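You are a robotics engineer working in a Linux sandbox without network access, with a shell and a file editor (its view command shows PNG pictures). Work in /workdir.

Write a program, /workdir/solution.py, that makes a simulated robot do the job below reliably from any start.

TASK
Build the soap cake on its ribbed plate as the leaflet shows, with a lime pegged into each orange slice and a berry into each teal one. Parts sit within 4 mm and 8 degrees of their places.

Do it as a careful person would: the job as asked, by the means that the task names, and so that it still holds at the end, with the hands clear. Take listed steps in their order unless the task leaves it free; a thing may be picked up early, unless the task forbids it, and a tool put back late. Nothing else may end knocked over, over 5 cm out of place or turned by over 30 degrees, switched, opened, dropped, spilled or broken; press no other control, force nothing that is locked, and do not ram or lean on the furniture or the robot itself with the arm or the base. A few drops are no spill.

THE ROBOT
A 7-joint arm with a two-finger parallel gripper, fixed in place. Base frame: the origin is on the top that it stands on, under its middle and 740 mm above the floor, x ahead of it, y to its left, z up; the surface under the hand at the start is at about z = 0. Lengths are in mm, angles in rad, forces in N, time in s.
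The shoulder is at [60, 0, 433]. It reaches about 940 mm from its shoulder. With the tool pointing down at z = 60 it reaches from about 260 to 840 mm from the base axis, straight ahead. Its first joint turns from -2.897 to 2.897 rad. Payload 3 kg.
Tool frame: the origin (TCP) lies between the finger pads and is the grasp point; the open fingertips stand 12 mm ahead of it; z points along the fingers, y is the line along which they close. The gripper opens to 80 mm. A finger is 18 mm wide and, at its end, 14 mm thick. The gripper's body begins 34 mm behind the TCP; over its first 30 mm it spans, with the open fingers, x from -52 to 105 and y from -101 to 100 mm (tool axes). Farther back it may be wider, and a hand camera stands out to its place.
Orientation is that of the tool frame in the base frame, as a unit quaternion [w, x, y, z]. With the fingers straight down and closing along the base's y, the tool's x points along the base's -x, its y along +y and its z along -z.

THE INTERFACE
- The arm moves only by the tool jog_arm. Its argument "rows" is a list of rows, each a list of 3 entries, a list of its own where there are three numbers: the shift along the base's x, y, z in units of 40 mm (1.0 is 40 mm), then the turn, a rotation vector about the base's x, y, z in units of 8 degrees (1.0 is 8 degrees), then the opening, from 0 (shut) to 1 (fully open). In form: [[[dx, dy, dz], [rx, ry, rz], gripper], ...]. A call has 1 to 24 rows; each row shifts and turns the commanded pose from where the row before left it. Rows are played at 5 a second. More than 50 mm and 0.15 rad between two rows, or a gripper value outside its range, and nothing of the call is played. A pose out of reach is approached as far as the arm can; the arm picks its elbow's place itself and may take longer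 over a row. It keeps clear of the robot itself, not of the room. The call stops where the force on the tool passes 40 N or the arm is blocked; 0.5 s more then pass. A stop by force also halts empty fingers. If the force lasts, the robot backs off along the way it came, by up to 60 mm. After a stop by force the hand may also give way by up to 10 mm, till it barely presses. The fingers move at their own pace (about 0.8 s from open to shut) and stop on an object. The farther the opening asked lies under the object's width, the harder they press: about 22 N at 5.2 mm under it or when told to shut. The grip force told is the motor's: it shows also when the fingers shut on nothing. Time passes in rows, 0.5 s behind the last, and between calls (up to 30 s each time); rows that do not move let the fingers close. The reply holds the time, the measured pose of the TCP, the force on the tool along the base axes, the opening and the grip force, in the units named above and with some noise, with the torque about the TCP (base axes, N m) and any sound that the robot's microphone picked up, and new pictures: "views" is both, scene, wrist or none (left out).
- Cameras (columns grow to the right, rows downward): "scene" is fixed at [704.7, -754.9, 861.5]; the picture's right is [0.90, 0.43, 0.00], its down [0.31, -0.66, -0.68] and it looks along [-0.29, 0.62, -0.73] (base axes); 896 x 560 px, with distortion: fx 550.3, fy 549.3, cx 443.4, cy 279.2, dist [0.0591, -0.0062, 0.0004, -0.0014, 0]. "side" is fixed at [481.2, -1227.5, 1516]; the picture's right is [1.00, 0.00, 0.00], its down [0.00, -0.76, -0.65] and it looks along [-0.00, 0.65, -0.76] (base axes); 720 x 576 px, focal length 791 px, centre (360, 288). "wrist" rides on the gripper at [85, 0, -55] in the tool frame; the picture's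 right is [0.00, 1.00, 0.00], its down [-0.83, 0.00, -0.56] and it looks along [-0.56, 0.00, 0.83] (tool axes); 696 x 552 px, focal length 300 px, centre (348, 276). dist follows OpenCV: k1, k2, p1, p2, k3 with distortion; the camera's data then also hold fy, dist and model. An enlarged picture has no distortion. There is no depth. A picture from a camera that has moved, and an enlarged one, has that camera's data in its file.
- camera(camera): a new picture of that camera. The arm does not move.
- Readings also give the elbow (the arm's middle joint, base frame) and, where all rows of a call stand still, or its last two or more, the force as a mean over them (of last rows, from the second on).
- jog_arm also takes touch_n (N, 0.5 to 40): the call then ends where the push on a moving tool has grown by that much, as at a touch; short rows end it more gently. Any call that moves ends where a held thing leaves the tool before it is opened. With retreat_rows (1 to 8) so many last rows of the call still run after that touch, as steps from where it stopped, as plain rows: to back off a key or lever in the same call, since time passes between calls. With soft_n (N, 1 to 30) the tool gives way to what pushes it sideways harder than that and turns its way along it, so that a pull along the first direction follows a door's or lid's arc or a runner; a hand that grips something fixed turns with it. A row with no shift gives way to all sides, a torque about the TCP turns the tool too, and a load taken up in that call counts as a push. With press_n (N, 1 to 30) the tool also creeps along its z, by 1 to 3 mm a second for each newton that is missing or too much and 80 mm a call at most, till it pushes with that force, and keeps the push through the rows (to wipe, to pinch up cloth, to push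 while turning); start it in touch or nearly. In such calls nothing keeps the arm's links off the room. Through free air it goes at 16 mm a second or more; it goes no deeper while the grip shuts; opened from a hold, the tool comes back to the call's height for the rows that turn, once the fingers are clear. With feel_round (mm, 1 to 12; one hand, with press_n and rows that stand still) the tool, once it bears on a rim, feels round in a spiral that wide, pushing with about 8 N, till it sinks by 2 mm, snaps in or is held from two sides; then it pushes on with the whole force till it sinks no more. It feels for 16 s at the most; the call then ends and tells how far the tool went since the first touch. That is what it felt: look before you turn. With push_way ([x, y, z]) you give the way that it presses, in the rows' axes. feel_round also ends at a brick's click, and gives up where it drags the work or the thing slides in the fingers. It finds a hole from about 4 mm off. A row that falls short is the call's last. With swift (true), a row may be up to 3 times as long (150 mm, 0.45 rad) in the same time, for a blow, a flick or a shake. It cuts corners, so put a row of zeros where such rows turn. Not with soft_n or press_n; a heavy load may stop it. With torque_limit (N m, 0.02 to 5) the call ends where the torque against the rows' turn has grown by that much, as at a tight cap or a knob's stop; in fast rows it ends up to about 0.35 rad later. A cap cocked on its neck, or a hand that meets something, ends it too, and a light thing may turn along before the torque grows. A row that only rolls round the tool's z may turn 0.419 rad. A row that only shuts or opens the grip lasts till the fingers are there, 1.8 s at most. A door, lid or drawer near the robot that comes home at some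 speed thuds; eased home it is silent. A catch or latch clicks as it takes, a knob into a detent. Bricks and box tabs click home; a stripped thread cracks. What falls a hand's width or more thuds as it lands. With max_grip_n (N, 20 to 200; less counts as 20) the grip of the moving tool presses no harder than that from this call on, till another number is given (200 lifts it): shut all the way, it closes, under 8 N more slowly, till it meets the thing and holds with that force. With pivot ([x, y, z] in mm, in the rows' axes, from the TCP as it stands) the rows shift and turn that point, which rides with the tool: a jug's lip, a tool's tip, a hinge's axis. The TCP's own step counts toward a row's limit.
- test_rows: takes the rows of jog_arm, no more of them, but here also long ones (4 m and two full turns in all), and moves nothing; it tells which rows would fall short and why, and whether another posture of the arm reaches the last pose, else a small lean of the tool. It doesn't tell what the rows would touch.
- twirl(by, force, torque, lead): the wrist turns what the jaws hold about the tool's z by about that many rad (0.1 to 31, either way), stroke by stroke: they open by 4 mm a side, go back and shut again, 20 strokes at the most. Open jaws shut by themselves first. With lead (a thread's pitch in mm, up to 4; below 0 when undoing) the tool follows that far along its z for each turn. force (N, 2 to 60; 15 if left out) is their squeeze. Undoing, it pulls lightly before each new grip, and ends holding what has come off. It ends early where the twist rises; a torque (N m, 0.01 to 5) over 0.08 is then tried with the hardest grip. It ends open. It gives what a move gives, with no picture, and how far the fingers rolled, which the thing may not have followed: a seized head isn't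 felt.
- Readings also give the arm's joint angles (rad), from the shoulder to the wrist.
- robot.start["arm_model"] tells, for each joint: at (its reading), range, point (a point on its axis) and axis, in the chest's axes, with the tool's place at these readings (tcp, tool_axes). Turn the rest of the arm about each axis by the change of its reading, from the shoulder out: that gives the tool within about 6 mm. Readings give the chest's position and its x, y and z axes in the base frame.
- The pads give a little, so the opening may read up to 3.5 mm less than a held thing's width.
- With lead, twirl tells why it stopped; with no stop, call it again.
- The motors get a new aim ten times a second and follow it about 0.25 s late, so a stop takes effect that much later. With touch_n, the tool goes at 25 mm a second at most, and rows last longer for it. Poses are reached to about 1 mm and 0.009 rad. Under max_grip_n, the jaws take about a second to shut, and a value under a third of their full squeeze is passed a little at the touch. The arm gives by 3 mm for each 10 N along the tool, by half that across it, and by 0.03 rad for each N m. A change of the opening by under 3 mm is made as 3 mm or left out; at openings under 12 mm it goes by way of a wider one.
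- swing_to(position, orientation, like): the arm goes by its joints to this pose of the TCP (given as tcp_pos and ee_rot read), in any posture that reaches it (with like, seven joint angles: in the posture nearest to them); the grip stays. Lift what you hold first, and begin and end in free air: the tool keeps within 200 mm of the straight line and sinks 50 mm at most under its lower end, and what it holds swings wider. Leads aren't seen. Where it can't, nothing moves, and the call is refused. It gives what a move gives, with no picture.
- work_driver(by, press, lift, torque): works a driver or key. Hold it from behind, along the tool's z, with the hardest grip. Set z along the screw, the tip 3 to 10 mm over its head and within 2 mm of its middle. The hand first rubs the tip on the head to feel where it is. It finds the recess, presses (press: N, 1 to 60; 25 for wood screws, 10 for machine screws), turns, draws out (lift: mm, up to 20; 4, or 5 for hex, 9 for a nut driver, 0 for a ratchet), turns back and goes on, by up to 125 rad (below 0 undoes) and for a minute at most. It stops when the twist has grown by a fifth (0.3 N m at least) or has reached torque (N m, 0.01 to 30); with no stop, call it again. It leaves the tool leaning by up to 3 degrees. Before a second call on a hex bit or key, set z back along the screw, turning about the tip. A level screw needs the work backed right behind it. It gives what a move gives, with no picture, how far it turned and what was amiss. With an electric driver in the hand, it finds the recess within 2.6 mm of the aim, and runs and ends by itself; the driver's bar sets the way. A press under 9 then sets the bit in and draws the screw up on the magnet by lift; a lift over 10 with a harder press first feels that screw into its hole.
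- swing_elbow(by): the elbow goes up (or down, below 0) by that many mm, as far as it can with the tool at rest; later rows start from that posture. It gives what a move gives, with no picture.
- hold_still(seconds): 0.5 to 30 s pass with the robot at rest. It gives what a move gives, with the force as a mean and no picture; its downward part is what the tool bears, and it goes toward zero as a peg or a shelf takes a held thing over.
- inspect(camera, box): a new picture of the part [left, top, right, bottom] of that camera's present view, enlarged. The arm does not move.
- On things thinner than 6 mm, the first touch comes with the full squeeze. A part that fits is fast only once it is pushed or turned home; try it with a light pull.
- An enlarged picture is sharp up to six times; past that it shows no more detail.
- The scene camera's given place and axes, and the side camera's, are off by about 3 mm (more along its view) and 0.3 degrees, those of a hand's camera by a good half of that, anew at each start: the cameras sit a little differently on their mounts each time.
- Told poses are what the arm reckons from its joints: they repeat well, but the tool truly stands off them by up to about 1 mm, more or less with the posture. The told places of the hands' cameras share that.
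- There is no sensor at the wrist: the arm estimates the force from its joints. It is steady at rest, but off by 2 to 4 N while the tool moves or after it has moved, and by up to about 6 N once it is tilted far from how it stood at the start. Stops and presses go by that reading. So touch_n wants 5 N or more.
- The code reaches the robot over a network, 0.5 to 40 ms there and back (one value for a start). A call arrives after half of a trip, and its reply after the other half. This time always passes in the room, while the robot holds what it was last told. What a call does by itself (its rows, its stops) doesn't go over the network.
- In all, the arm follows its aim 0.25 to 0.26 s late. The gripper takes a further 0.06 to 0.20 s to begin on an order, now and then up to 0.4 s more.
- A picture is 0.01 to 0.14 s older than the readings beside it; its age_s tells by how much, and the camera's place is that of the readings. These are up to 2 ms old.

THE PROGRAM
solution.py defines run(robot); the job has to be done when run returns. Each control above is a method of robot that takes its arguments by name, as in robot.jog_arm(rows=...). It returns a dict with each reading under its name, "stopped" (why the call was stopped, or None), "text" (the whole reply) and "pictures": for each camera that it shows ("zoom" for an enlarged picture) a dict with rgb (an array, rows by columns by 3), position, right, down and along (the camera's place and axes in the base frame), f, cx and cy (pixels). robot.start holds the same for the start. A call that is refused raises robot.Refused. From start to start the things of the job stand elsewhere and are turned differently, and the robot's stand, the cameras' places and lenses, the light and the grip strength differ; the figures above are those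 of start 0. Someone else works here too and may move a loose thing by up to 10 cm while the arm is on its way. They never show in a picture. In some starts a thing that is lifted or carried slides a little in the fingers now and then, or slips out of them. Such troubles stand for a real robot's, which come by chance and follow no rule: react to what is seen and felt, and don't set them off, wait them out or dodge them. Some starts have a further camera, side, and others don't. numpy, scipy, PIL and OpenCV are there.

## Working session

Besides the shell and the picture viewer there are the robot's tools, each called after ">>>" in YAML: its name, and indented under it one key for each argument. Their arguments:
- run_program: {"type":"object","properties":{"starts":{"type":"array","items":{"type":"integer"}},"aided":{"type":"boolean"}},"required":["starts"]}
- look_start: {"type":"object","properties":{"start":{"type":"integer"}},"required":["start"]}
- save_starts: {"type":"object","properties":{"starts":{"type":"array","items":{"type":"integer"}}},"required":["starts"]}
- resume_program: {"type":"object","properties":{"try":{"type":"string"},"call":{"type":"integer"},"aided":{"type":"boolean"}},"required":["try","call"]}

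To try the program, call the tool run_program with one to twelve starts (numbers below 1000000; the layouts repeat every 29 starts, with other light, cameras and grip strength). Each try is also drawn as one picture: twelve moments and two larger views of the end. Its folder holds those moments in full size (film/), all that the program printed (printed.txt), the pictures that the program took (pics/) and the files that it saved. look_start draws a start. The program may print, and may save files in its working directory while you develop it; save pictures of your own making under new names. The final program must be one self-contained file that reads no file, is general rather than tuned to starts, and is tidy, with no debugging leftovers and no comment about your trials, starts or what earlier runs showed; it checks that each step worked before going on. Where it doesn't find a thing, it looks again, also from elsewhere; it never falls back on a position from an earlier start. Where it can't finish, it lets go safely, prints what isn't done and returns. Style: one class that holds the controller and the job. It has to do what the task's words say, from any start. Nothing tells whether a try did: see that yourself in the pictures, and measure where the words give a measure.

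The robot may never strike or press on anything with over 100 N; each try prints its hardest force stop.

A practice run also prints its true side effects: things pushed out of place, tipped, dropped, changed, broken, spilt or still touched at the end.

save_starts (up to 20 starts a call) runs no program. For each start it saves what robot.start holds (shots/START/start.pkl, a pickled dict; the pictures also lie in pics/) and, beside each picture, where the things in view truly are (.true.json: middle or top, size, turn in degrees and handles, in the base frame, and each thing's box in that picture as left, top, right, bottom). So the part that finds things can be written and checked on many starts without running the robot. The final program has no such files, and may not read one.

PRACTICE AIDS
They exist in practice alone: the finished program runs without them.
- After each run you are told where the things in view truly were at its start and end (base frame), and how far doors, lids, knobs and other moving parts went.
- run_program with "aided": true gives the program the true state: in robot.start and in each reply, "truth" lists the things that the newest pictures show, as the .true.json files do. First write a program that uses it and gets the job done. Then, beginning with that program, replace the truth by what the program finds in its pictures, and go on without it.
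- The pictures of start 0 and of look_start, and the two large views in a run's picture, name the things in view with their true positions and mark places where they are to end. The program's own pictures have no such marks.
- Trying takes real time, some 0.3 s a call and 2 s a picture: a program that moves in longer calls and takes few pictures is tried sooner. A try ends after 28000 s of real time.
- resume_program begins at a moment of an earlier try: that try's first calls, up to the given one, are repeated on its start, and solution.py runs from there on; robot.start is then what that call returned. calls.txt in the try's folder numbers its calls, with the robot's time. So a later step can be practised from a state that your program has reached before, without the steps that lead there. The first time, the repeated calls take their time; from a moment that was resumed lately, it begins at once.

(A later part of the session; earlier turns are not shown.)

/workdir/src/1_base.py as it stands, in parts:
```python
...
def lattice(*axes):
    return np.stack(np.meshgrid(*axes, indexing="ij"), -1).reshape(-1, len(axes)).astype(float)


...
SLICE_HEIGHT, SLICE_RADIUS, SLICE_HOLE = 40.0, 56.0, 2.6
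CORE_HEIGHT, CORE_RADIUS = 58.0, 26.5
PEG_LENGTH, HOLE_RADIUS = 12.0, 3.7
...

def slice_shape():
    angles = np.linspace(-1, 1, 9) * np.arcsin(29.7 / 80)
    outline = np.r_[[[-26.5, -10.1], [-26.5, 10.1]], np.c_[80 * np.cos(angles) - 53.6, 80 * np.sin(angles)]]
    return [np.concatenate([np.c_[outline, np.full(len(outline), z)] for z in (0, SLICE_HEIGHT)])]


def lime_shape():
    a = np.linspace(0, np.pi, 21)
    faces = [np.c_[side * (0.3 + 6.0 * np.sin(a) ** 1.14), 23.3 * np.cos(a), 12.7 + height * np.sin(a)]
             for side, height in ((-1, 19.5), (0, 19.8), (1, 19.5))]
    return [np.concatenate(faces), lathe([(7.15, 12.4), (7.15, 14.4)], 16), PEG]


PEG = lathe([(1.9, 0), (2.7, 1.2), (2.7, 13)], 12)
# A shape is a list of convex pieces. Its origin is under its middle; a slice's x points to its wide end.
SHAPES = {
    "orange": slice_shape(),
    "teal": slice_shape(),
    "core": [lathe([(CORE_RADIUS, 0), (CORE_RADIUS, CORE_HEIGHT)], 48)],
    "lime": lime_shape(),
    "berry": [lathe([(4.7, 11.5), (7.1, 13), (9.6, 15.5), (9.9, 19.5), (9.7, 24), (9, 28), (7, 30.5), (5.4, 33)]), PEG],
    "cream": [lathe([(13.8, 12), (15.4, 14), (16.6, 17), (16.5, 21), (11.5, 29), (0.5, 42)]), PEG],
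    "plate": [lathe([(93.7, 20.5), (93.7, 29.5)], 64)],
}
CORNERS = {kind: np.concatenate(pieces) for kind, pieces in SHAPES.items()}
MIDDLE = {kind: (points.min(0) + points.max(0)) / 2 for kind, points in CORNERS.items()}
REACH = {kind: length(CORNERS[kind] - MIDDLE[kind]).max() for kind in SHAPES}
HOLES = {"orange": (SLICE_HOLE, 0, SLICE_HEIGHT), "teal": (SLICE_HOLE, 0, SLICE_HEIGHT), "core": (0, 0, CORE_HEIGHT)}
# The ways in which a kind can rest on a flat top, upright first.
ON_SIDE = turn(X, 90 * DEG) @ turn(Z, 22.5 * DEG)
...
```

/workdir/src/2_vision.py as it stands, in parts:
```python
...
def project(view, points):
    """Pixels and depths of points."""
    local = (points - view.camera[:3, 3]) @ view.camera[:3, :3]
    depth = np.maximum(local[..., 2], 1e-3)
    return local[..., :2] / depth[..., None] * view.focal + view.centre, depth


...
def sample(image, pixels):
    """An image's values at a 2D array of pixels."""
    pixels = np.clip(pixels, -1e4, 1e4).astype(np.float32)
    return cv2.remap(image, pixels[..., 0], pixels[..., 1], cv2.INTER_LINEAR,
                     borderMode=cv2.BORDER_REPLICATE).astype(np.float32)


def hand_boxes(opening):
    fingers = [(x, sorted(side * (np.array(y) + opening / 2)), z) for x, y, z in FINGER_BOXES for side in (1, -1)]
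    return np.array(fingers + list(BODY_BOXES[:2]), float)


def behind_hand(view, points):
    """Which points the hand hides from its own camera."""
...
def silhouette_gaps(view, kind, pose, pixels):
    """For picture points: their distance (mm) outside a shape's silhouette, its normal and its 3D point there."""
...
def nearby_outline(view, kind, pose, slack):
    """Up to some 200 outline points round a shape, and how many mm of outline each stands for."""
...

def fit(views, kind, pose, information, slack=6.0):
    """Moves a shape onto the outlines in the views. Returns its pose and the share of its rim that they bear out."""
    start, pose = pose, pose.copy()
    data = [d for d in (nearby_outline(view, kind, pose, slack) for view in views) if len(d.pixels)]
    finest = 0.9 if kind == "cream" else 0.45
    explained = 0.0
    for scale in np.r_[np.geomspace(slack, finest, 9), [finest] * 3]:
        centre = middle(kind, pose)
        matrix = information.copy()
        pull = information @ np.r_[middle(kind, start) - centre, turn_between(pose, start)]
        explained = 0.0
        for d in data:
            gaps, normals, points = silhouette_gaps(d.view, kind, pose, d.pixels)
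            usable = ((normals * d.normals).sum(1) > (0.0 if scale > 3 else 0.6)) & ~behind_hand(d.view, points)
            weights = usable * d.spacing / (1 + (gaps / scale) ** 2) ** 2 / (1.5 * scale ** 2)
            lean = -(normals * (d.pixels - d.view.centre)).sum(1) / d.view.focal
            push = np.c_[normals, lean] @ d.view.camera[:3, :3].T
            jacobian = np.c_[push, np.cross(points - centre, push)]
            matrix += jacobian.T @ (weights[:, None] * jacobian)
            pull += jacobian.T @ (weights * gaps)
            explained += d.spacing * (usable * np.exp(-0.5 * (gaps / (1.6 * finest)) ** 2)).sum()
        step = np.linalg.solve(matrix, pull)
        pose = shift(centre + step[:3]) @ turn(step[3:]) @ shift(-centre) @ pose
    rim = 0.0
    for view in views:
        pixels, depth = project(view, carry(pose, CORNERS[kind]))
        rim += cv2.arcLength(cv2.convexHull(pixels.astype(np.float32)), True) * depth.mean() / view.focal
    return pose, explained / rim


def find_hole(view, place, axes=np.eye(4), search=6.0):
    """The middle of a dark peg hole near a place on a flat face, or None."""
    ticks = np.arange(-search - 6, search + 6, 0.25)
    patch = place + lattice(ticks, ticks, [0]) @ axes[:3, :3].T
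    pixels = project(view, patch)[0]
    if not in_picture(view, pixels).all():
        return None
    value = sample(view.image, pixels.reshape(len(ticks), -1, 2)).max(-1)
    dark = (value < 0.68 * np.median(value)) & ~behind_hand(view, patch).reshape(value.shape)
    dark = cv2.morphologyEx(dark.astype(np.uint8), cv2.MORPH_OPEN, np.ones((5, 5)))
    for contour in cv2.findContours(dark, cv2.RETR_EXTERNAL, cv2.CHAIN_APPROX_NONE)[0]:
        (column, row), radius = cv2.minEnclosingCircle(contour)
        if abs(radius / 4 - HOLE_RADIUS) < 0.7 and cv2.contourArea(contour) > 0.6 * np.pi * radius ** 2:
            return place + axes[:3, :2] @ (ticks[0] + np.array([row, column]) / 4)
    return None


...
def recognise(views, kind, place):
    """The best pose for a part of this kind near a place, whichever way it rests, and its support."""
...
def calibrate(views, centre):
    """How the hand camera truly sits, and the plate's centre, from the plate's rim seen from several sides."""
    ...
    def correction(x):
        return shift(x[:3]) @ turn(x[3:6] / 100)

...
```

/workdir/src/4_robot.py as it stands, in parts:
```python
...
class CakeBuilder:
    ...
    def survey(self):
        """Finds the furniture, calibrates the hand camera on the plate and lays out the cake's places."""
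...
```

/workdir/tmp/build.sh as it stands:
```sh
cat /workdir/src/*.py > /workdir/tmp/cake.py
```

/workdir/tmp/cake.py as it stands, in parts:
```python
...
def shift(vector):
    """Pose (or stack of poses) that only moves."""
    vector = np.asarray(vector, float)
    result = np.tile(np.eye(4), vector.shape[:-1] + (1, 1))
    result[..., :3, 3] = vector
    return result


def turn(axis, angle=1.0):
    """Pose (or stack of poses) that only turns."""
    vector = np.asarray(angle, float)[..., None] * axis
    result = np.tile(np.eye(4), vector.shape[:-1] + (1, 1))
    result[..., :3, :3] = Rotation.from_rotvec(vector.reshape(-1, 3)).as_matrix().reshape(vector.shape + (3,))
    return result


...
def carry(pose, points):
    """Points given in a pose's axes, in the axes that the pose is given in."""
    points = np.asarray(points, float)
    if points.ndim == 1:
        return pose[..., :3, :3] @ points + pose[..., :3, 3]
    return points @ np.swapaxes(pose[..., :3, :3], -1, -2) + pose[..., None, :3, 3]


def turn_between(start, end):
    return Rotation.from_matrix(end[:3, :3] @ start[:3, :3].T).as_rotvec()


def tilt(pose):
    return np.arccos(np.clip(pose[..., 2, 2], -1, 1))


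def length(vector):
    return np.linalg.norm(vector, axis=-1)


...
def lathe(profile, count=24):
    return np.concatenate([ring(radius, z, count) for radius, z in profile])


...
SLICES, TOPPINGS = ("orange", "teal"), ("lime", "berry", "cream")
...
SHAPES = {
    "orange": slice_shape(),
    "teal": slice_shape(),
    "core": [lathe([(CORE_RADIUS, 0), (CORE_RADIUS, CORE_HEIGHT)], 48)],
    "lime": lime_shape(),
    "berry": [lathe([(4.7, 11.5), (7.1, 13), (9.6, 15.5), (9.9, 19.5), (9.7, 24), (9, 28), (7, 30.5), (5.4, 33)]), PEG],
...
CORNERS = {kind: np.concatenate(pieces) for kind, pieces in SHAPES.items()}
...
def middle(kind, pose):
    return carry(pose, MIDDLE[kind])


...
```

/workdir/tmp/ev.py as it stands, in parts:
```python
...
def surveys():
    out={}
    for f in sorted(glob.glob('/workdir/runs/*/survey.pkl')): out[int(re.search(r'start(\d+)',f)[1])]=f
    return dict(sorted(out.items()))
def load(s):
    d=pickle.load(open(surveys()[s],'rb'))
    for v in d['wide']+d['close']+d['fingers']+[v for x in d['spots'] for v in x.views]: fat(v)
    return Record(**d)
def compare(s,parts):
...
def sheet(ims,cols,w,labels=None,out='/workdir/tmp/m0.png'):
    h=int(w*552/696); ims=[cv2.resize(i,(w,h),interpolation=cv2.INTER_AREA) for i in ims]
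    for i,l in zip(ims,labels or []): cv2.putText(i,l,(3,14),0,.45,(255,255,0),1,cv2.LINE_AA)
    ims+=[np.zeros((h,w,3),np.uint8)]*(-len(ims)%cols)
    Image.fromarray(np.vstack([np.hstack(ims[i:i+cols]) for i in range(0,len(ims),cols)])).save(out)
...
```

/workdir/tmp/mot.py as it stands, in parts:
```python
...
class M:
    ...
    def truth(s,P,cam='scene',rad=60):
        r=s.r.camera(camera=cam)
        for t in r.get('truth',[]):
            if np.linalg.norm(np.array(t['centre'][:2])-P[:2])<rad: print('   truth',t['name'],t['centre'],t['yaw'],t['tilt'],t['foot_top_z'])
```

```bash
cd /workdir
python3 - <<'E'
s=open('src/2_vision.py').read()
a=s.index('def fit(views'); b=s.index('def find_hole')
s=s[:a]+'''def fit(views, kind, pose, information, slack=6.0):
    """Moves a shape onto the outlines in the views. Returns its pose and the share of its rim that they bear out."""
    start, pose, data = pose, pose.copy(), [nearby_outline(view, kind, pose, slack) for view in views]
    finest, explained = 0.9 if kind == "cream" else 0.45, 0.0
    # The arm's told poses are a little off, so each of several views may shift by itself.
    wobble, firmness = np.zeros((len(data), 3)), 1.5 if len(data) > 1 else 1e4
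    for scale in np.r_[np.geomspace(slack, finest, 9), [finest] * 3]:
        centre = middle(kind, pose)
        matrix = np.eye(6 + wobble.size) * firmness
        matrix[:6, :6] = information
        pull = matrix @ np.r_[middle(kind, start) - centre, turn_between(pose, start), -wobble.ravel()]
        explained = 0.0
        for index, d in enumerate(data):
            gaps, normals, points = silhouette_gaps(d.view, kind, shift(wobble[index]) @ pose, d.pixels)
            usable = ((normals * d.normals).sum(1) > (0.0 if scale > 3 else 0.6)) & ~behind_hand(d.view, points)
            weights = usable * d.spacing / (1 + (gaps / scale) ** 2) ** 2 / (1.5 * scale ** 2)
            lean = -(normals * (d.pixels - d.view.centre)).sum(1) / d.view.focal
            push = np.c_[normals, lean] @ d.view.camera[:3, :3].T
            jacobian = np.c_[push, np.cross(points - centre, push), np.kron(np.arange(len(data)) == index, push)]
            matrix += jacobian.T @ (weights[:, None] * jacobian)
            pull += jacobian.T @ (weights * gaps)
            explained += d.spacing * (usable * np.exp(-0.5 * (gaps / (1.6 * finest)) ** 2)).sum()
        step = np.linalg.solve(matrix, pull)
        pose = shift(centre + step[:3]) @ turn(step[3:6]) @ shift(-centre) @ pose
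        wobble += step[6:].reshape(-1, 3)
    rim = 0.0
    for view in views:
        pixels, depth = project(view, carry(pose, CORNERS[kind]))
        rim += cv2.arcLength(cv2.convexHull(pixels.astype(np.float32)), True) * depth.mean() / view.focal
    return pose, explained / rim


'''+s[b:]
open('src/2_vision.py','w').write(s)
E
sh tmp/build.sh; cat > tmp/ev2.py <<'E'
from ev import *
E={}
for s in (map(int,sys.argv[1:]) if sys.argv[1:] else surveys()):
    d=load(s); t0=time.time(); parts=[]
    for x in d.spots:
        if len(x.views)>1:
            T,sup=recognise(x.views,x.kind,x.place)
            if T is not None: parts.append(Record(kind=x.kind,pose=T,support=sup))
    good=[p for p in parts if p.support>.45]; R=compare(s,good); e=np.array([r[3] for r in R])
    print(s,'n',len(good),'t',round(time.time()-t0),'mean',e.mean(0),'sd',e.std(0),'minsup',round(min(p.support for p in good),2),'rej',[(p.kind,round(p.support,2)) for p in parts if .2<p.support<=.45],'corr',d.correction[:3,3],'g',d.gains)
    for k,t,p,e,dt,dy in R:
        if abs(e).max()>2.5 or abs(dt)>3 or abs(dy)>2 or p.support<.6: print('     ',k,t['centre'],t['tilt'],e,round(dt,1),round(dy,1),p and round(p.support,2))
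        if p: E.setdefault(k,[]).append([*e,p.support])
    print('     ',[(p.kind,p.pose[:3,3].round(),int(np.degrees(tilt(p.pose))),round(float(p.support),2)) for p in good if p.kind in('core','cream')])
for k,v in E.items(): print(k,np.mean(v,0),np.std(v,0))
E
cd tmp && python3 ev2.py 2>&1 | sed 's/np.float64//g; s/array//g'
```

```text
0 n 22 t 8 mean [-0.77  0.33 -1.65] sd [0.68 0.72 0.57] minsup 0.67 rej [] corr [-0.43  0.09 -0.72] g [0.93 0.94 0.96]
      orange [276.0, 327.0, 20.0] 0 [-1.13  1.88 -2.96] 0.0 0.5 0.69
      [('core', ([402., 278.,  11.]), 0, 0.86), ('core', ([402., 278.,  11.]), 0, 0.87), ('cream', ([ 821., -277.,    9.]), 0, 0.94), ('cream', ([ 821., -277.,    9.]), 0, 0.93)]
1 n 21 t 8 mean [-0.45  0.51 -1.76] sd [1.07 0.9  0.9 ] minsup 0.64 rej [('cream', (0.22))] corr [-0.82 -0.53 -2.  ] g [0.92 0.94 1.01]
      orange [553.0, 213.0, 29.0] 0 [-1.95  0.87 -2.62] 0.0 -0.4 0.8
      orange [865.0, 212.0, 29.0] 0 [ 0.64 -0.4  -2.62] 0.0 -0.0 0.9
      teal [577.0, 405.0, 24.0] 14 [-2.6   3.46 -1.7 ] -0.1 0.3 0.74
      orange [838.0, 332.0, 25.0] 17 [ 1.05  0.81 -2.81] 0.3 0.1 0.87
      orange [627.0, -15.0, 29.0] 0 [ 1.29  1.08 -2.85] 0.0 -0.3 0.84
      [('core', ([714., 281.,  11.]), 0, 0.94), ('core', ([713., 281.,  11.]), 0, 0.88), ('cream', ([ 292., -226.,   11.]), 0, 0.87)]
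2 n 21 t 10 mean [-1.34 -1.31 -2.33] sd [4.96 4.59 2.24] minsup 0.69 rej [('lime', (0.3))] corr [-1.36  0.97 -0.03] g [1.01 1.05 1.14]
      orange [884.0, 211.0, 29.0] 0 [ 1.39 -0.6  -2.54] 0.0 -0.4 0.73
      teal [641.0, 114.0, 29.0] 0 [-0.92 -0.9  -2.72] 0.0 -0.5 0.92
      lime [465.0, -133.0, 25.0] 0 [-20.35 -18.83 -10.71] 95.8 -65.4 0.91
      [('core', ([833., 322.,   9.]), 15, 0.93), ('core', ([833., 322.,   9.]), 15, 0.73), ('cream', ([ 262., -186.,   34.]), 122, 0.94), ('cream', ([ 262., -187.,   34.]), 122, 0.94)]
6 n 21 t 8 mean [-0.66 -0.14 -1.82] sd [0.91 1.07 0.74] minsup 0.75 rej [('cream', (0.33))] corr [-1.56 -3.22  0.84] g [0.91 0.94 1.02]
      orange [567.0, 413.0, 20.0] 0 [-2.91  1.83 -1.66] 0.0 0.1 0.75
      teal [546.0, 255.0, 29.0] 0 [-1.49 -0.23 -2.56] 0.0 -0.0 0.93
      lime [496.0, -129.0, 25.0] 0 [ 0.54  0.86 -2.66] 0.0 0.1 0.99
      lime [419.0, -101.0, 29.0] 0 [-0.53  1.1  -2.85] 0.0 -0.0 0.91
      [('core', ([711., 282.,  11.]), 0, 0.93), ('core', ([711., 282.,  11.]), 0, 0.87), ('cream', ([ 423., -214.,    7.]), 0, 0.94)]
7 n 22 t 9 mean [ 0.37 -0.52 -1.61] sd [0.57 0.68 0.62] minsup 0.51 rej [] corr [-0.56 -1.26 -1.81] g [0.96 0.97 0.99]
      orange [384.0, 122.0, 27.0] 13 [ 0.6   0.83 -0.78] -13.0 -3.1 0.51
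      [('core', ([468., -43.,  11.]), 0, 0.91), ('core', ([468., -44.,  11.]), 0, 0.83), ('cream', ([ 367., -683.,    9.]), 0, 0.91), ('cream', ([ 367., -683.,    9.]), 0, 0.91)]
12 n 22 t 9 mean [-0.39 -0.03 -1.26] sd [0.55 0.84 1.  ] minsup 0.66 rej [] corr [-2.08 -0.25  1.66] g [0.94 0.95 1.04]
      teal [426.0, 322.0, 20.0] 0 [-0.1  -1.7  -1.01] 5.0 0.1 0.68
      orange [600.0, 2.0, 29.0] 0 [-0.31 -0.36 -1.02] 3.1 -0.5 0.66
      teal [805.0, 360.0, 26.0] 15 [ 0.54  2.01 -2.64] -0.3 -0.3 0.81
      [('core', ([867., 210.,  11.]), 0, 0.94), ('core', ([867., 210.,  11.]), 0, 0.94), ('cream', ([ 405., -252.,   10.]), 0, 0.94), ('cream', ([ 405., -252.,   10.]), 0, 0.95)]
17 n 21 t 10 mean [ 0.37  0.1  -1.93] sd [0.69 0.85 0.72] minsup 0.63 rej [('cream', (0.26))] corr [-1.25 -2.43  1.44] g [0.92 0.95 1.04]
      orange [168.0, 364.0, 29.0] 0 [-0.52 -0.17 -2.52] 0.0 0.2 0.76
      teal [84.0, 537.0, 20.0] 0 [-0.17  1.2  -2.7 ] 0.0 0.0 0.63
      teal [277.0, 563.0, 29.0] 0 [-0.17  2.6  -3.53] 0.0 0.1 0.85
      orange [297.0, 355.0, 29.0] 0 [-0.35 -0.62 -2.95] 0.0 -1.0 0.8
      [('core', ([450., 554.,  11.]), 0, 0.89), ('core', ([450., 554.,  11.]), 0, 0.86), ('cream', ([ 406., -130.,    9.]), 0, 0.93)]
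21 n 22 t 10 mean [-0.83 -0.75 -1.22] sd [0.67 0.51 0.77] minsup 0.67 rej [] corr [1.16 0.46 0.33] g [0.85 0.89 0.95]
      lime [473.0, -131.0, 16.0] 93 [-1.97 -0.47 -1.71] 6.3 0 0.98
      [('core', ([874., 194.,  11.]), 0, 0.94), ('core', ([874., 194.,  11.]), 0, 0.93), ('cream', ([ 248., -210.,   10.]), 0, 0.91), ('cream', ([ 248., -210.,   10.]), 0, 0.94)]
22 n 22 t 8 mean [ 0.8   0.38 -1.8 ] sd [0.67 0.96 0.99] minsup 0.79 rej [('cream', (0.26))] corr [-2.86 -2.44  0.22] g [1.   1.07 1.19]
      lime [356.0, 26.0, 16.0] 93 [ 1.65  0.54 -2.69] 0.5 0 0.99
      teal [732.0, 439.0, 25.0] 21 [ 0.6   2.67 -0.58] 0.2 0.2 0.82
      lime [327.0, -88.0, 29.0] 0 [ 0.33  0.74 -4.03] 0.0 -0.1 0.91
      orange [648.0, 219.0, 29.0] 0 [ 0.02  1.14 -3.22] 0.0 0.2 0.87
      lime [430.0, -59.0, 25.0] 0 [ 2.14 -0.02 -3.15] 0.0 -0.0 1.01
      [('core', ([811., 314.,  12.]), 0, 0.91), ('core', ([811., 314.,  12.]), 0, 0.88), ('cream', ([ 255., -163.,    7.]), 0, 0.95)]
24 n 22 t 7 mean [-0.03  0.23 -1.44] sd [0.65 0.8  0.39] minsup 0.74 rej [] corr [ 0.73 -1.84  0.35] g [0.92 0.97 1.07]
      [('core', ([387., 535.,  12.]), 0, 0.93), ('core', ([387., 534.,  12.]), 0, 0.86), ('cream', ([ 412., -123.,    9.]), 0, 0.93), ('cream', ([ 412., -123.,    9.]), 0, 0.92)]
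25 n 22 t 8 mean [ 0.38  0.36 -1.95] sd [0.85 0.63 1.13] minsup 0.73 rej [] corr [-0.75 -0.52  0.44] g [0.87 0.9  0.98]
      lime [-6.0, -187.0, 16.0] 0 [ 1.83  1.34 -3.17] 0.0 0.2 0.87
      orange [224.0, -815.0, 25.0] 11 [ 1.3  -0.61 -5.36] -0.4 0.5 0.82
      [('core', ([ 196., -725.,   11.]), 0, 0.95), ('core', ([ 196., -725.,   11.]), 0, 0.91), ('cream', ([-334., -231.,    8.]), 0, 0.96), ('cream', ([-334., -231.,    8.]), 0, 0.96)]
27 n 21 t 8 mean [ 0.4   0.22 -1.72] sd [0.7  0.62 0.81] minsup 0.76 rej [('cream', (0.31))] corr [-0.36 -1.28  0.56] g [1.01 1.05 1.11]
      orange [826.0, 172.0, 29.0] 0 [ 1.69 -0.27 -3.64] 0.0 -0.3 0.87
      [('core', ([868., 251.,  11.]), 0, 0.92), ('core', ([868., 251.,  11.]), 0, 0.91), ('cream', ([ 340., -261.,    9.]), 0, 0.92)]
28 n 22 t 9 mean [-0.04 -0.04 -1.58] sd [0.71 0.58 0.77] minsup 0.73 rej [] corr [-0.63  0.22  2.97] g [0.96 0.98 1.02]
      lime [195.0, 86.0, 16.0] 0 [-1.26  1.26 -2.57] 0.0 0.5 1.02
      teal [644.0, 435.0, 29.0] 0 [-0.66  0.24 -2.58] 0.0 -0.3 0.77
      [('core', ([846., 351.,  12.]), 0, 0.87), ('core', ([845., 350.,  12.]), 0, 0.85), ('cream', ([436., -89.,   9.]), 0, 0.96), ('cream', ([436., -89.,   9.]), 0, 0.96)]
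orange [-0.01 -0.11 -2.09  0.82] [1.05 0.88 0.74 0.09]
lime [-0.51 -0.32 -1.94  0.98] [2.91 2.69 1.44 0.05]
teal [-0.26  0.28 -1.9   0.81] [0.88 1.1  0.54 0.08]
berry [ 0.1  -0.05 -0.86  0.96] [0.68 0.58 0.67 0.03]
```

```bash
cd /workdir/tmp && cat > bundle.py <<'E'
from ev import *
import cake, scipy.sparse as sp, scipy.sparse.linalg as spl
def slice_m(s):
    xi,yi,xo,yo,xm,h=s; Rr=((xm-xo)**2+yo**2)/(2*(xm-xo)); a=np.linspace(-1,1,9)*np.arcsin(yo/Rr)
    P=np.r_[[[xi,-yi],[xi,yi]],np.c_[xm-Rr+Rr*np.cos(a),Rr*np.sin(a)]]
    return [np.r_[np.c_[P,np.zeros(len(P))],np.c_[P,np.full(len(P),h)]]]
def peg(r): return lathe([(r-.8,0),(r,1.2),(r,13)],12)
def lime_m(s):
    L,z0,h,w,w0,rc,zc0,zc1,rp,pw,cr=s; a=np.linspace(0,np.pi,21)
    return [np.concatenate([np.c_[k*(w0+(w-w0)*np.sin(a)**pw),L*np.cos(a),z0+(h+(cr if k==0 else 0))*np.sin(a)] for k in(-1,0,1)]),lathe([(rc,zc0),(rc,zc1)],16),peg(rp)]
M={'slice':(slice_m,[-26.5,10.1,20.7,29.7,26.4,40],[.3,1,1,1,.5,.5]),
   'lime':(lime_m,[23.3,12.7,19.5,6.3,.3,7.15,12.4,14.4,2.7,1.14,.3],[1,1,1,1,.3,1,1,1,.5,.3,.3]),
   'berry':(lambda s:[lathe(list(zip(s[:8],[s[8],13,15.5,19.5,24,28,30.5,s[9]]))),peg(s[10])],[4.7,7.1,9.6,9.9,9.7,9,7,5.4,11.5,33,2.7],[.6]*11),
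   'cream':(lambda s:[lathe(list(zip(list(s[:5])+[.5],[12,14,17,21,29,s[5]]))),peg(2.7)],[13.8,15.4,16.6,16.5,11.5,42],[1]*6),
   'core':(lambda s:[lathe([(s[0],0),(s[0],s[1])],48)],[26.5,58],[3,5]),
   'plate':(lambda s:[lathe([(s[0],s[1]),(s[0],s[2])],64)],[93.7,20.5,29.5],[3,1,3])}
x=[];x0=[];sig=[]
def new(v,s,v0=None):
    i=len(x); x.extend(v); x0.extend(v if v0 is None else v0); sig.extend(np.broadcast_to(s,len(v))); return list(range(i,len(x)))
SI={k:new(m[1],m[2]) for k,m in M.items()}; B=[]; HE={}; PL={}
for s in surveys():
    d=load(s); he=HE[s]=new(np.r_[d.correction[:3,3],turn_between(np.eye(4),d.correction)*100],[4,4,4,.6,.6,.6],np.zeros(6)); W={}
    def add(kind,views,T,pi):
        for v in views:
            o=nearby_outline(v,kind,T,4); g,n,p=silhouette_gaps(v,kind,T,o.pixels); k=(abs(g)<3.5)&((n*o.normals).sum(1)>.6)
            key=tuple(v.told[:3,3].round(0)); 
            if key not in W: W[key]=new([0,0,0],.4)
            if k.sum()>10: B.append((kind,Record(told=v.told,focal=v.focal,centre=v.centre,camera=None),o.pixels[k][::2],he,pi,W[key],new([0,0,0],.15)))
    PL[s]=new([*d.plate[:2,3],0,0],[50,50,1e-3,1e-3]); add('plate',d.close,d.plate,PL[s]); done=[]
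    for xx in d.spots:
        if len(xx.views)<2: continue
        T,sup=recognise(xx.views,xx.kind,xx.place)
        if sup<.7 or tilt(T)>.01 or any(length(T[:3,3]-a)<15 for a in done): continue
        done.append(T[:3,3]); yaw=np.arctan2(T[1,0],T[0,0])
        if xx.kind in('core','cream'):
            if abs(T[2,3]-9)>4: continue
            pi=new([*T[:2,3],9,yaw],[50,50,.05,1e-3])
        else:
            t=min(truth(s),key=lambda t:length(T[:2,3]-t['centre'][:2]))
            if t['tilt']>0: continue
            pi=new([*T[:2,3],t['foot_top_z'][0],yaw],[.35,.35,.1,.05 if xx.kind!='berry' else 1e-3],[*t['centre'][:2],t['foot_top_z'][0],yaw])
        add(xx.kind,xx.views,T,pi)
x=np.array(x,float);x0=np.array(x0,float);sig=np.array(sig,float); print(len(B),len(x))
def res(b,x,shapes):
    kind,v,px,he,pi,w,w2=b; cake.SHAPES['tmp']=shapes
    v.camera=shift(x[w]+x[w2])@v.told@shift(x[he][:3])@turn(x[he][3:]/100)
    return silhouette_gaps(v,'tmp',shift(x[pi][:3])@turn(Z,x[pi][3]),px)[0]
for sc in (2,1,.6,.4,.3,.3,.3):
    H=np.diag(sig**-2.); g=(x-x0)/sig**2; SH={}; med={}
    for k,m in M.items(): SH[k]=[m[0](x[SI[k]])]+[m[0](x[SI[k]]+.01*e) for e in np.eye(len(SI[k]))]
    for b in B:
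        k='slice' if b[0] in SLICES else b[0]; r=res(b,x,SH[k][0]); J=[(res(b,x,S)-r)/.01 for S in SH[k][1:]]
        for i in b[3]+b[4]+b[5]:
            x[i]+=.003; J.append((res(b,x,SH[k][0])-r)/.003); x[i]-=.003
        J=np.array(J+J[-3:]).T; I=SI[k]+b[3]+b[4]+b[5]+b[6]; s_=sc*(2 if k=='cream' else 1); w=1/(1+(r/s_)**2)**2/s_**2*.5
        H[np.ix_(I,I)]+=J.T@(w[:,None]*J); g[I]+=J.T@(w*r); med.setdefault(k,[]).extend(abs(r))
    x-=spl.spsolve(sp.csc_matrix(H),g); print(sc,{k:round(float(np.median(v)),3) for k,v in med.items()})
for k in M: print(k,x[SI[k]])
for s in HE: print(s,x[HE[s]],x[PL[s]][:2])
print('wobble sd',np.std([x[b[5]] for b in B],0),np.mean([x[b[5]] for b in B],0))
pickle.dump({s:(x[HE[s]],x[PL[s]][:2]) for s in HE},open('he_all.pkl','wb'))
E
time python3 bundle.py
```

```text
723 3888
2 {'plate': 0.485, 'slice': 0.647, 'core': 0.736, 'lime': 0.661, 'berry': 0.475, 'cream': 0.665}
1 {'plate': 0.159, 'slice': 0.204, 'core': 0.125, 'lime': 0.153, 'berry': 0.22, 'cream': 0.522}
0.6 {'plate': 0.119, 'slice': 0.119, 'core': 0.101, 'lime': 0.113, 'berry': 0.191, 'cream': 0.513}
0.4 {'plate': 0.108, 'slice': 0.08, 'core': 0.085, 'lime': 0.105, 'berry': 0.179, 'cream': 0.501}
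0.3 {'plate': 0.102, 'slice': 0.064, 'core': 0.074, 'lime': 0.1, 'berry': 0.174, 'cream': 0.495}
0.3 {'plate': 0.099, 'slice': 0.057, 'core': 0.069, 'lime': 0.096, 'berry': 0.169, 'cream': 0.487}
0.3 {'plate': 0.098, 'slice': 0.056, 'core': 0.068, 'lime': 0.095, 'berry': 0.167, 'cream': 0.485}
slice [-26.38  10.05  20.65  29.51  26.26  39.58]
lime [23.03 12.47 19.05  6.43  0.07  7.22 12.37 14.15  2.78  1.16  0.6 ]
berry [ 4.7   7.4   9.61  9.89  9.9   9.23  7.    5.51 11.5  33.    2.48]
cream [13.29 15.26 16.46 16.35 12.68 42.99]
core [27.13 57.19]
plate [93.78 26.99 29.07]
0 [-0.16  3.08 -0.17 -0.24  0.04 -0.15] [ 478.6  -100.02]
1 [-1.43  2.49 -1.44  0.2   0.16 -0.07] [464.81  86.88]
2 [-1.3   3.52  0.44  0.14  0.05 -0.05] [465.11  86.28]
6 [-1.85  0.88  1.6  -0.01 -0.2  -0.15] [464.78  85.88]
7 [-0.2   1.52 -1.19 -0.23 -0.14  0.36] [ 268.38 -310.81]
12 [-2.36  1.16  2.05  0.04  0.07  0.06] [464.98  85.92]
17 [-1.28  1.02  2.12 -0.02  0.12  0.02] [268.26 190.07]
21 [ 0.98  2.69  1.01  0.06 -0.09  0.13] [464.37  85.24]
22 [-3.22  0.82  1.02 -0.08  0.26 -0.21] [466.08  86.47]
24 [ 0.74  1.31  1.03 -0.21  0.26  0.17] [267.99 190.34]
25 [-0.74  2.62  0.97 -0.05 -0.12 -0.14] [  15.83 -394.65]
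27 [-0.66  1.7   1.19 -0.14 -0.23  0.17] [465.69  86.34]
28 [-0.78  2.15  3.46  0.11 -0.1  -0.26] [500.54 192.14]
wobble sd [0.28 0.25 0.23] [-0.    0.01  0.01]
real	2m14.628s
user	2m13.341s
sys	0m1.383s
```

```bash
cd /workdir && python3 - <<'E'
s=open('src/1_base.py').read()
a=s.index('def slice_shape'); b=s.index('CORNERS = ')
s=s[:a]+'''def slice_shape():
    angles = np.linspace(-1, 1, 9) * np.arcsin(29.5 / 80.5)
    rim = np.r_[[[-26.4, -10.05], [-26.4, 10.05]], np.c_[80.5 * np.cos(angles) - 54.25, 80.5 * np.sin(angles)]]
    return [np.concatenate([np.c_[rim, np.full(len(rim), z)] for z in (0.2, SLICE_HEIGHT - 0.2)])]


def lime_shape():
    a = np.linspace(0, np.pi, 21)
    faces = [np.c_[side * (0.1 + 6.35 * np.sin(a) ** 1.16), 23.05 * np.cos(a), 12.6 + height * np.sin(a)]
             for side, height in ((-1, 19.05), (0, 19.65), (1, 19.05))]
    return [np.concatenate(faces), lathe([(7.2, 12.4), (7.2, 14.3)], 16), peg_shape(2.75)]


def peg_shape(radius):
    return lathe([(radius - 0.8, 0.1), (radius, 1.3), (radius, 13)], 12)


# A shape is a list of convex pieces. Its origin is under its middle; a slice's x points to its wide end.
SHAPES = {
    "orange": slice_shape(),
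    "teal": slice_shape(),
    "core": [lathe([(CORE_RADIUS, 0.2), (CORE_RADIUS, CORE_HEIGHT - 0.2)], 48)],
    "lime": lime_shape(),
    "berry": [lathe([(4.7, 11.6), (7.4, 13.1), (9.6, 15.6), (9.9, 19.6), (9.9, 24.1), (9.2, 28.1), (5.5, 33.1)]),
              peg_shape(2.5)],
    "cream": [lathe([(13.3, 12), (15.3, 14), (16.5, 17), (16.4, 21), (12.7, 29), (0.5, 43)]), peg_shape(2.7)],
    "plate": [lathe([(93.8, 27.1), (93.8, 29.3)], 64)],
}
'''+s[b:]
s=s.replace('CORE_HEIGHT, CORE_RADIUS = 58.0, 26.5','CORE_HEIGHT, CORE_RADIUS = 57.7, 27.15')
open('src/1_base.py','w').write(s)
E
sh tmp/build.sh; cd tmp; cat > ev3.py <<'E'
from ev import *
HE=pickle.load(open('he_all.pkl','rb')); ims=[]; prof=[]
for s in surveys():
    d=load(s); c,ctr=calibrate(d.close,d.plate[:3,3]); he=np.r_[c[:3,3],turn_between(np.eye(4),c)*100]
    print(s,he-HE[s][0],ctr[:2]-HE[s][1],'mat',carry(np.linalg.inv(d.plate),d.mat[:3,3])[:2],round(np.degrees(turn_between(d.plate,d.mat)[2]),2))
    pickle.dump((c,ctr),open(f'cal{s}.pkl','wb'))
    for v in d.fingers:
        v.camera=v.told@c; im=v.image.copy()
        for b in hand_boxes(v.opening)[:2]:
            P=project(v,carry(v.tool,lattice(*b)))[0]
            for i in range(8):
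                for j in (1,2,4):
                    if not i&j: cv2.line(im,tuple((P[i]*16).astype(int)),tuple((P[i|j]*16).astype(int)),(255,0,255),1,cv2.LINE_AA,4)
        if v.opening<5: ims.append(im[100:420,146:550])
    if s in (0,21):
        v=d.close[0]; T=shift(ctr)@turn(Z,np.arctan2(d.plate[1,0],d.plate[0,0])); g=lattice(np.arange(20,100,.15),np.arange(-50,50,.15),[29.3]).reshape(534,-1,3)
        im=sample(v.image,project(v,carry(T,g.reshape(-1,3)).reshape(g.shape))[0]).astype(np.uint8)
        for r in (80,82,84,86): im[int((r-20)/.15),320:346]=(255,0,0)
        prof.append(im)
sheet(ims+prof,5,390)
E
python3 ev3.py
```

```text
0 [-0.26 -0.06 -0.15 -0.02  0.08 -0.04] [ 0.06 -0.05] mat [ -0.65 -58.  ] -0.26
1 [ 0.79 -0.25 -0.25 -0.08 -0.22  0.49] [0.06 0.17] mat [  0.09 -58.4 ] -0.19
2 [ 0.2   0.69 -0.14  0.14 -0.07  0.21] [-0.01  0.08] mat [ -0.89 -58.  ] -0.12
6 [ 0.29 -0.34 -0.5  -0.09 -0.05  0.17] [0.01 0.04] mat [  0.36 -58.6 ] -0.38
7 [-0.29  0.24 -0.3   0.06  0.07  0.1 ] [-0.04  0.03] mat [ -0.59 -57.6 ] 0.01
12 [ 0.44  0.71 -0.16  0.15 -0.12  0.24] [-0.04  0.13] mat [ -0.83 -57.  ] -0.01
17 [ 0.18  0.1  -0.35 -0.   -0.05  0.1 ] [-0.06  0.05] mat [ -0.11 -58.  ] -0.12
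21 [ 0.33  0.17 -0.43 -0.01 -0.09  0.3 ] [-0.01  0.12] mat [ -1.41 -58.02] 0.01
22 [ 0.34  0.43 -0.54  0.04 -0.1   0.29] [0.   0.04] mat [  0.38 -58.4 ] -0.24
24 [ 0.02  0.45 -0.3   0.07  0.04 -0.14] [-0.   -0.04] mat [ -0.51 -58.  ] -0.22
25 [ 0.12  0.4  -0.21  0.08 -0.   -0.05] [ 0.02 -0.02] mat [ 0.47 57.4 ] -0.45
27 [ 0.28  0.5  -0.28  0.13 -0.08  0.  ] [-0.04  0.03] mat [  0.06 -57.6 ] -0.11
28 [ 0.2   0.12 -0.34  0.02 -0.05  0.01] [0.01 0.1 ] mat [ -0.5  -57.02] -0.08
```

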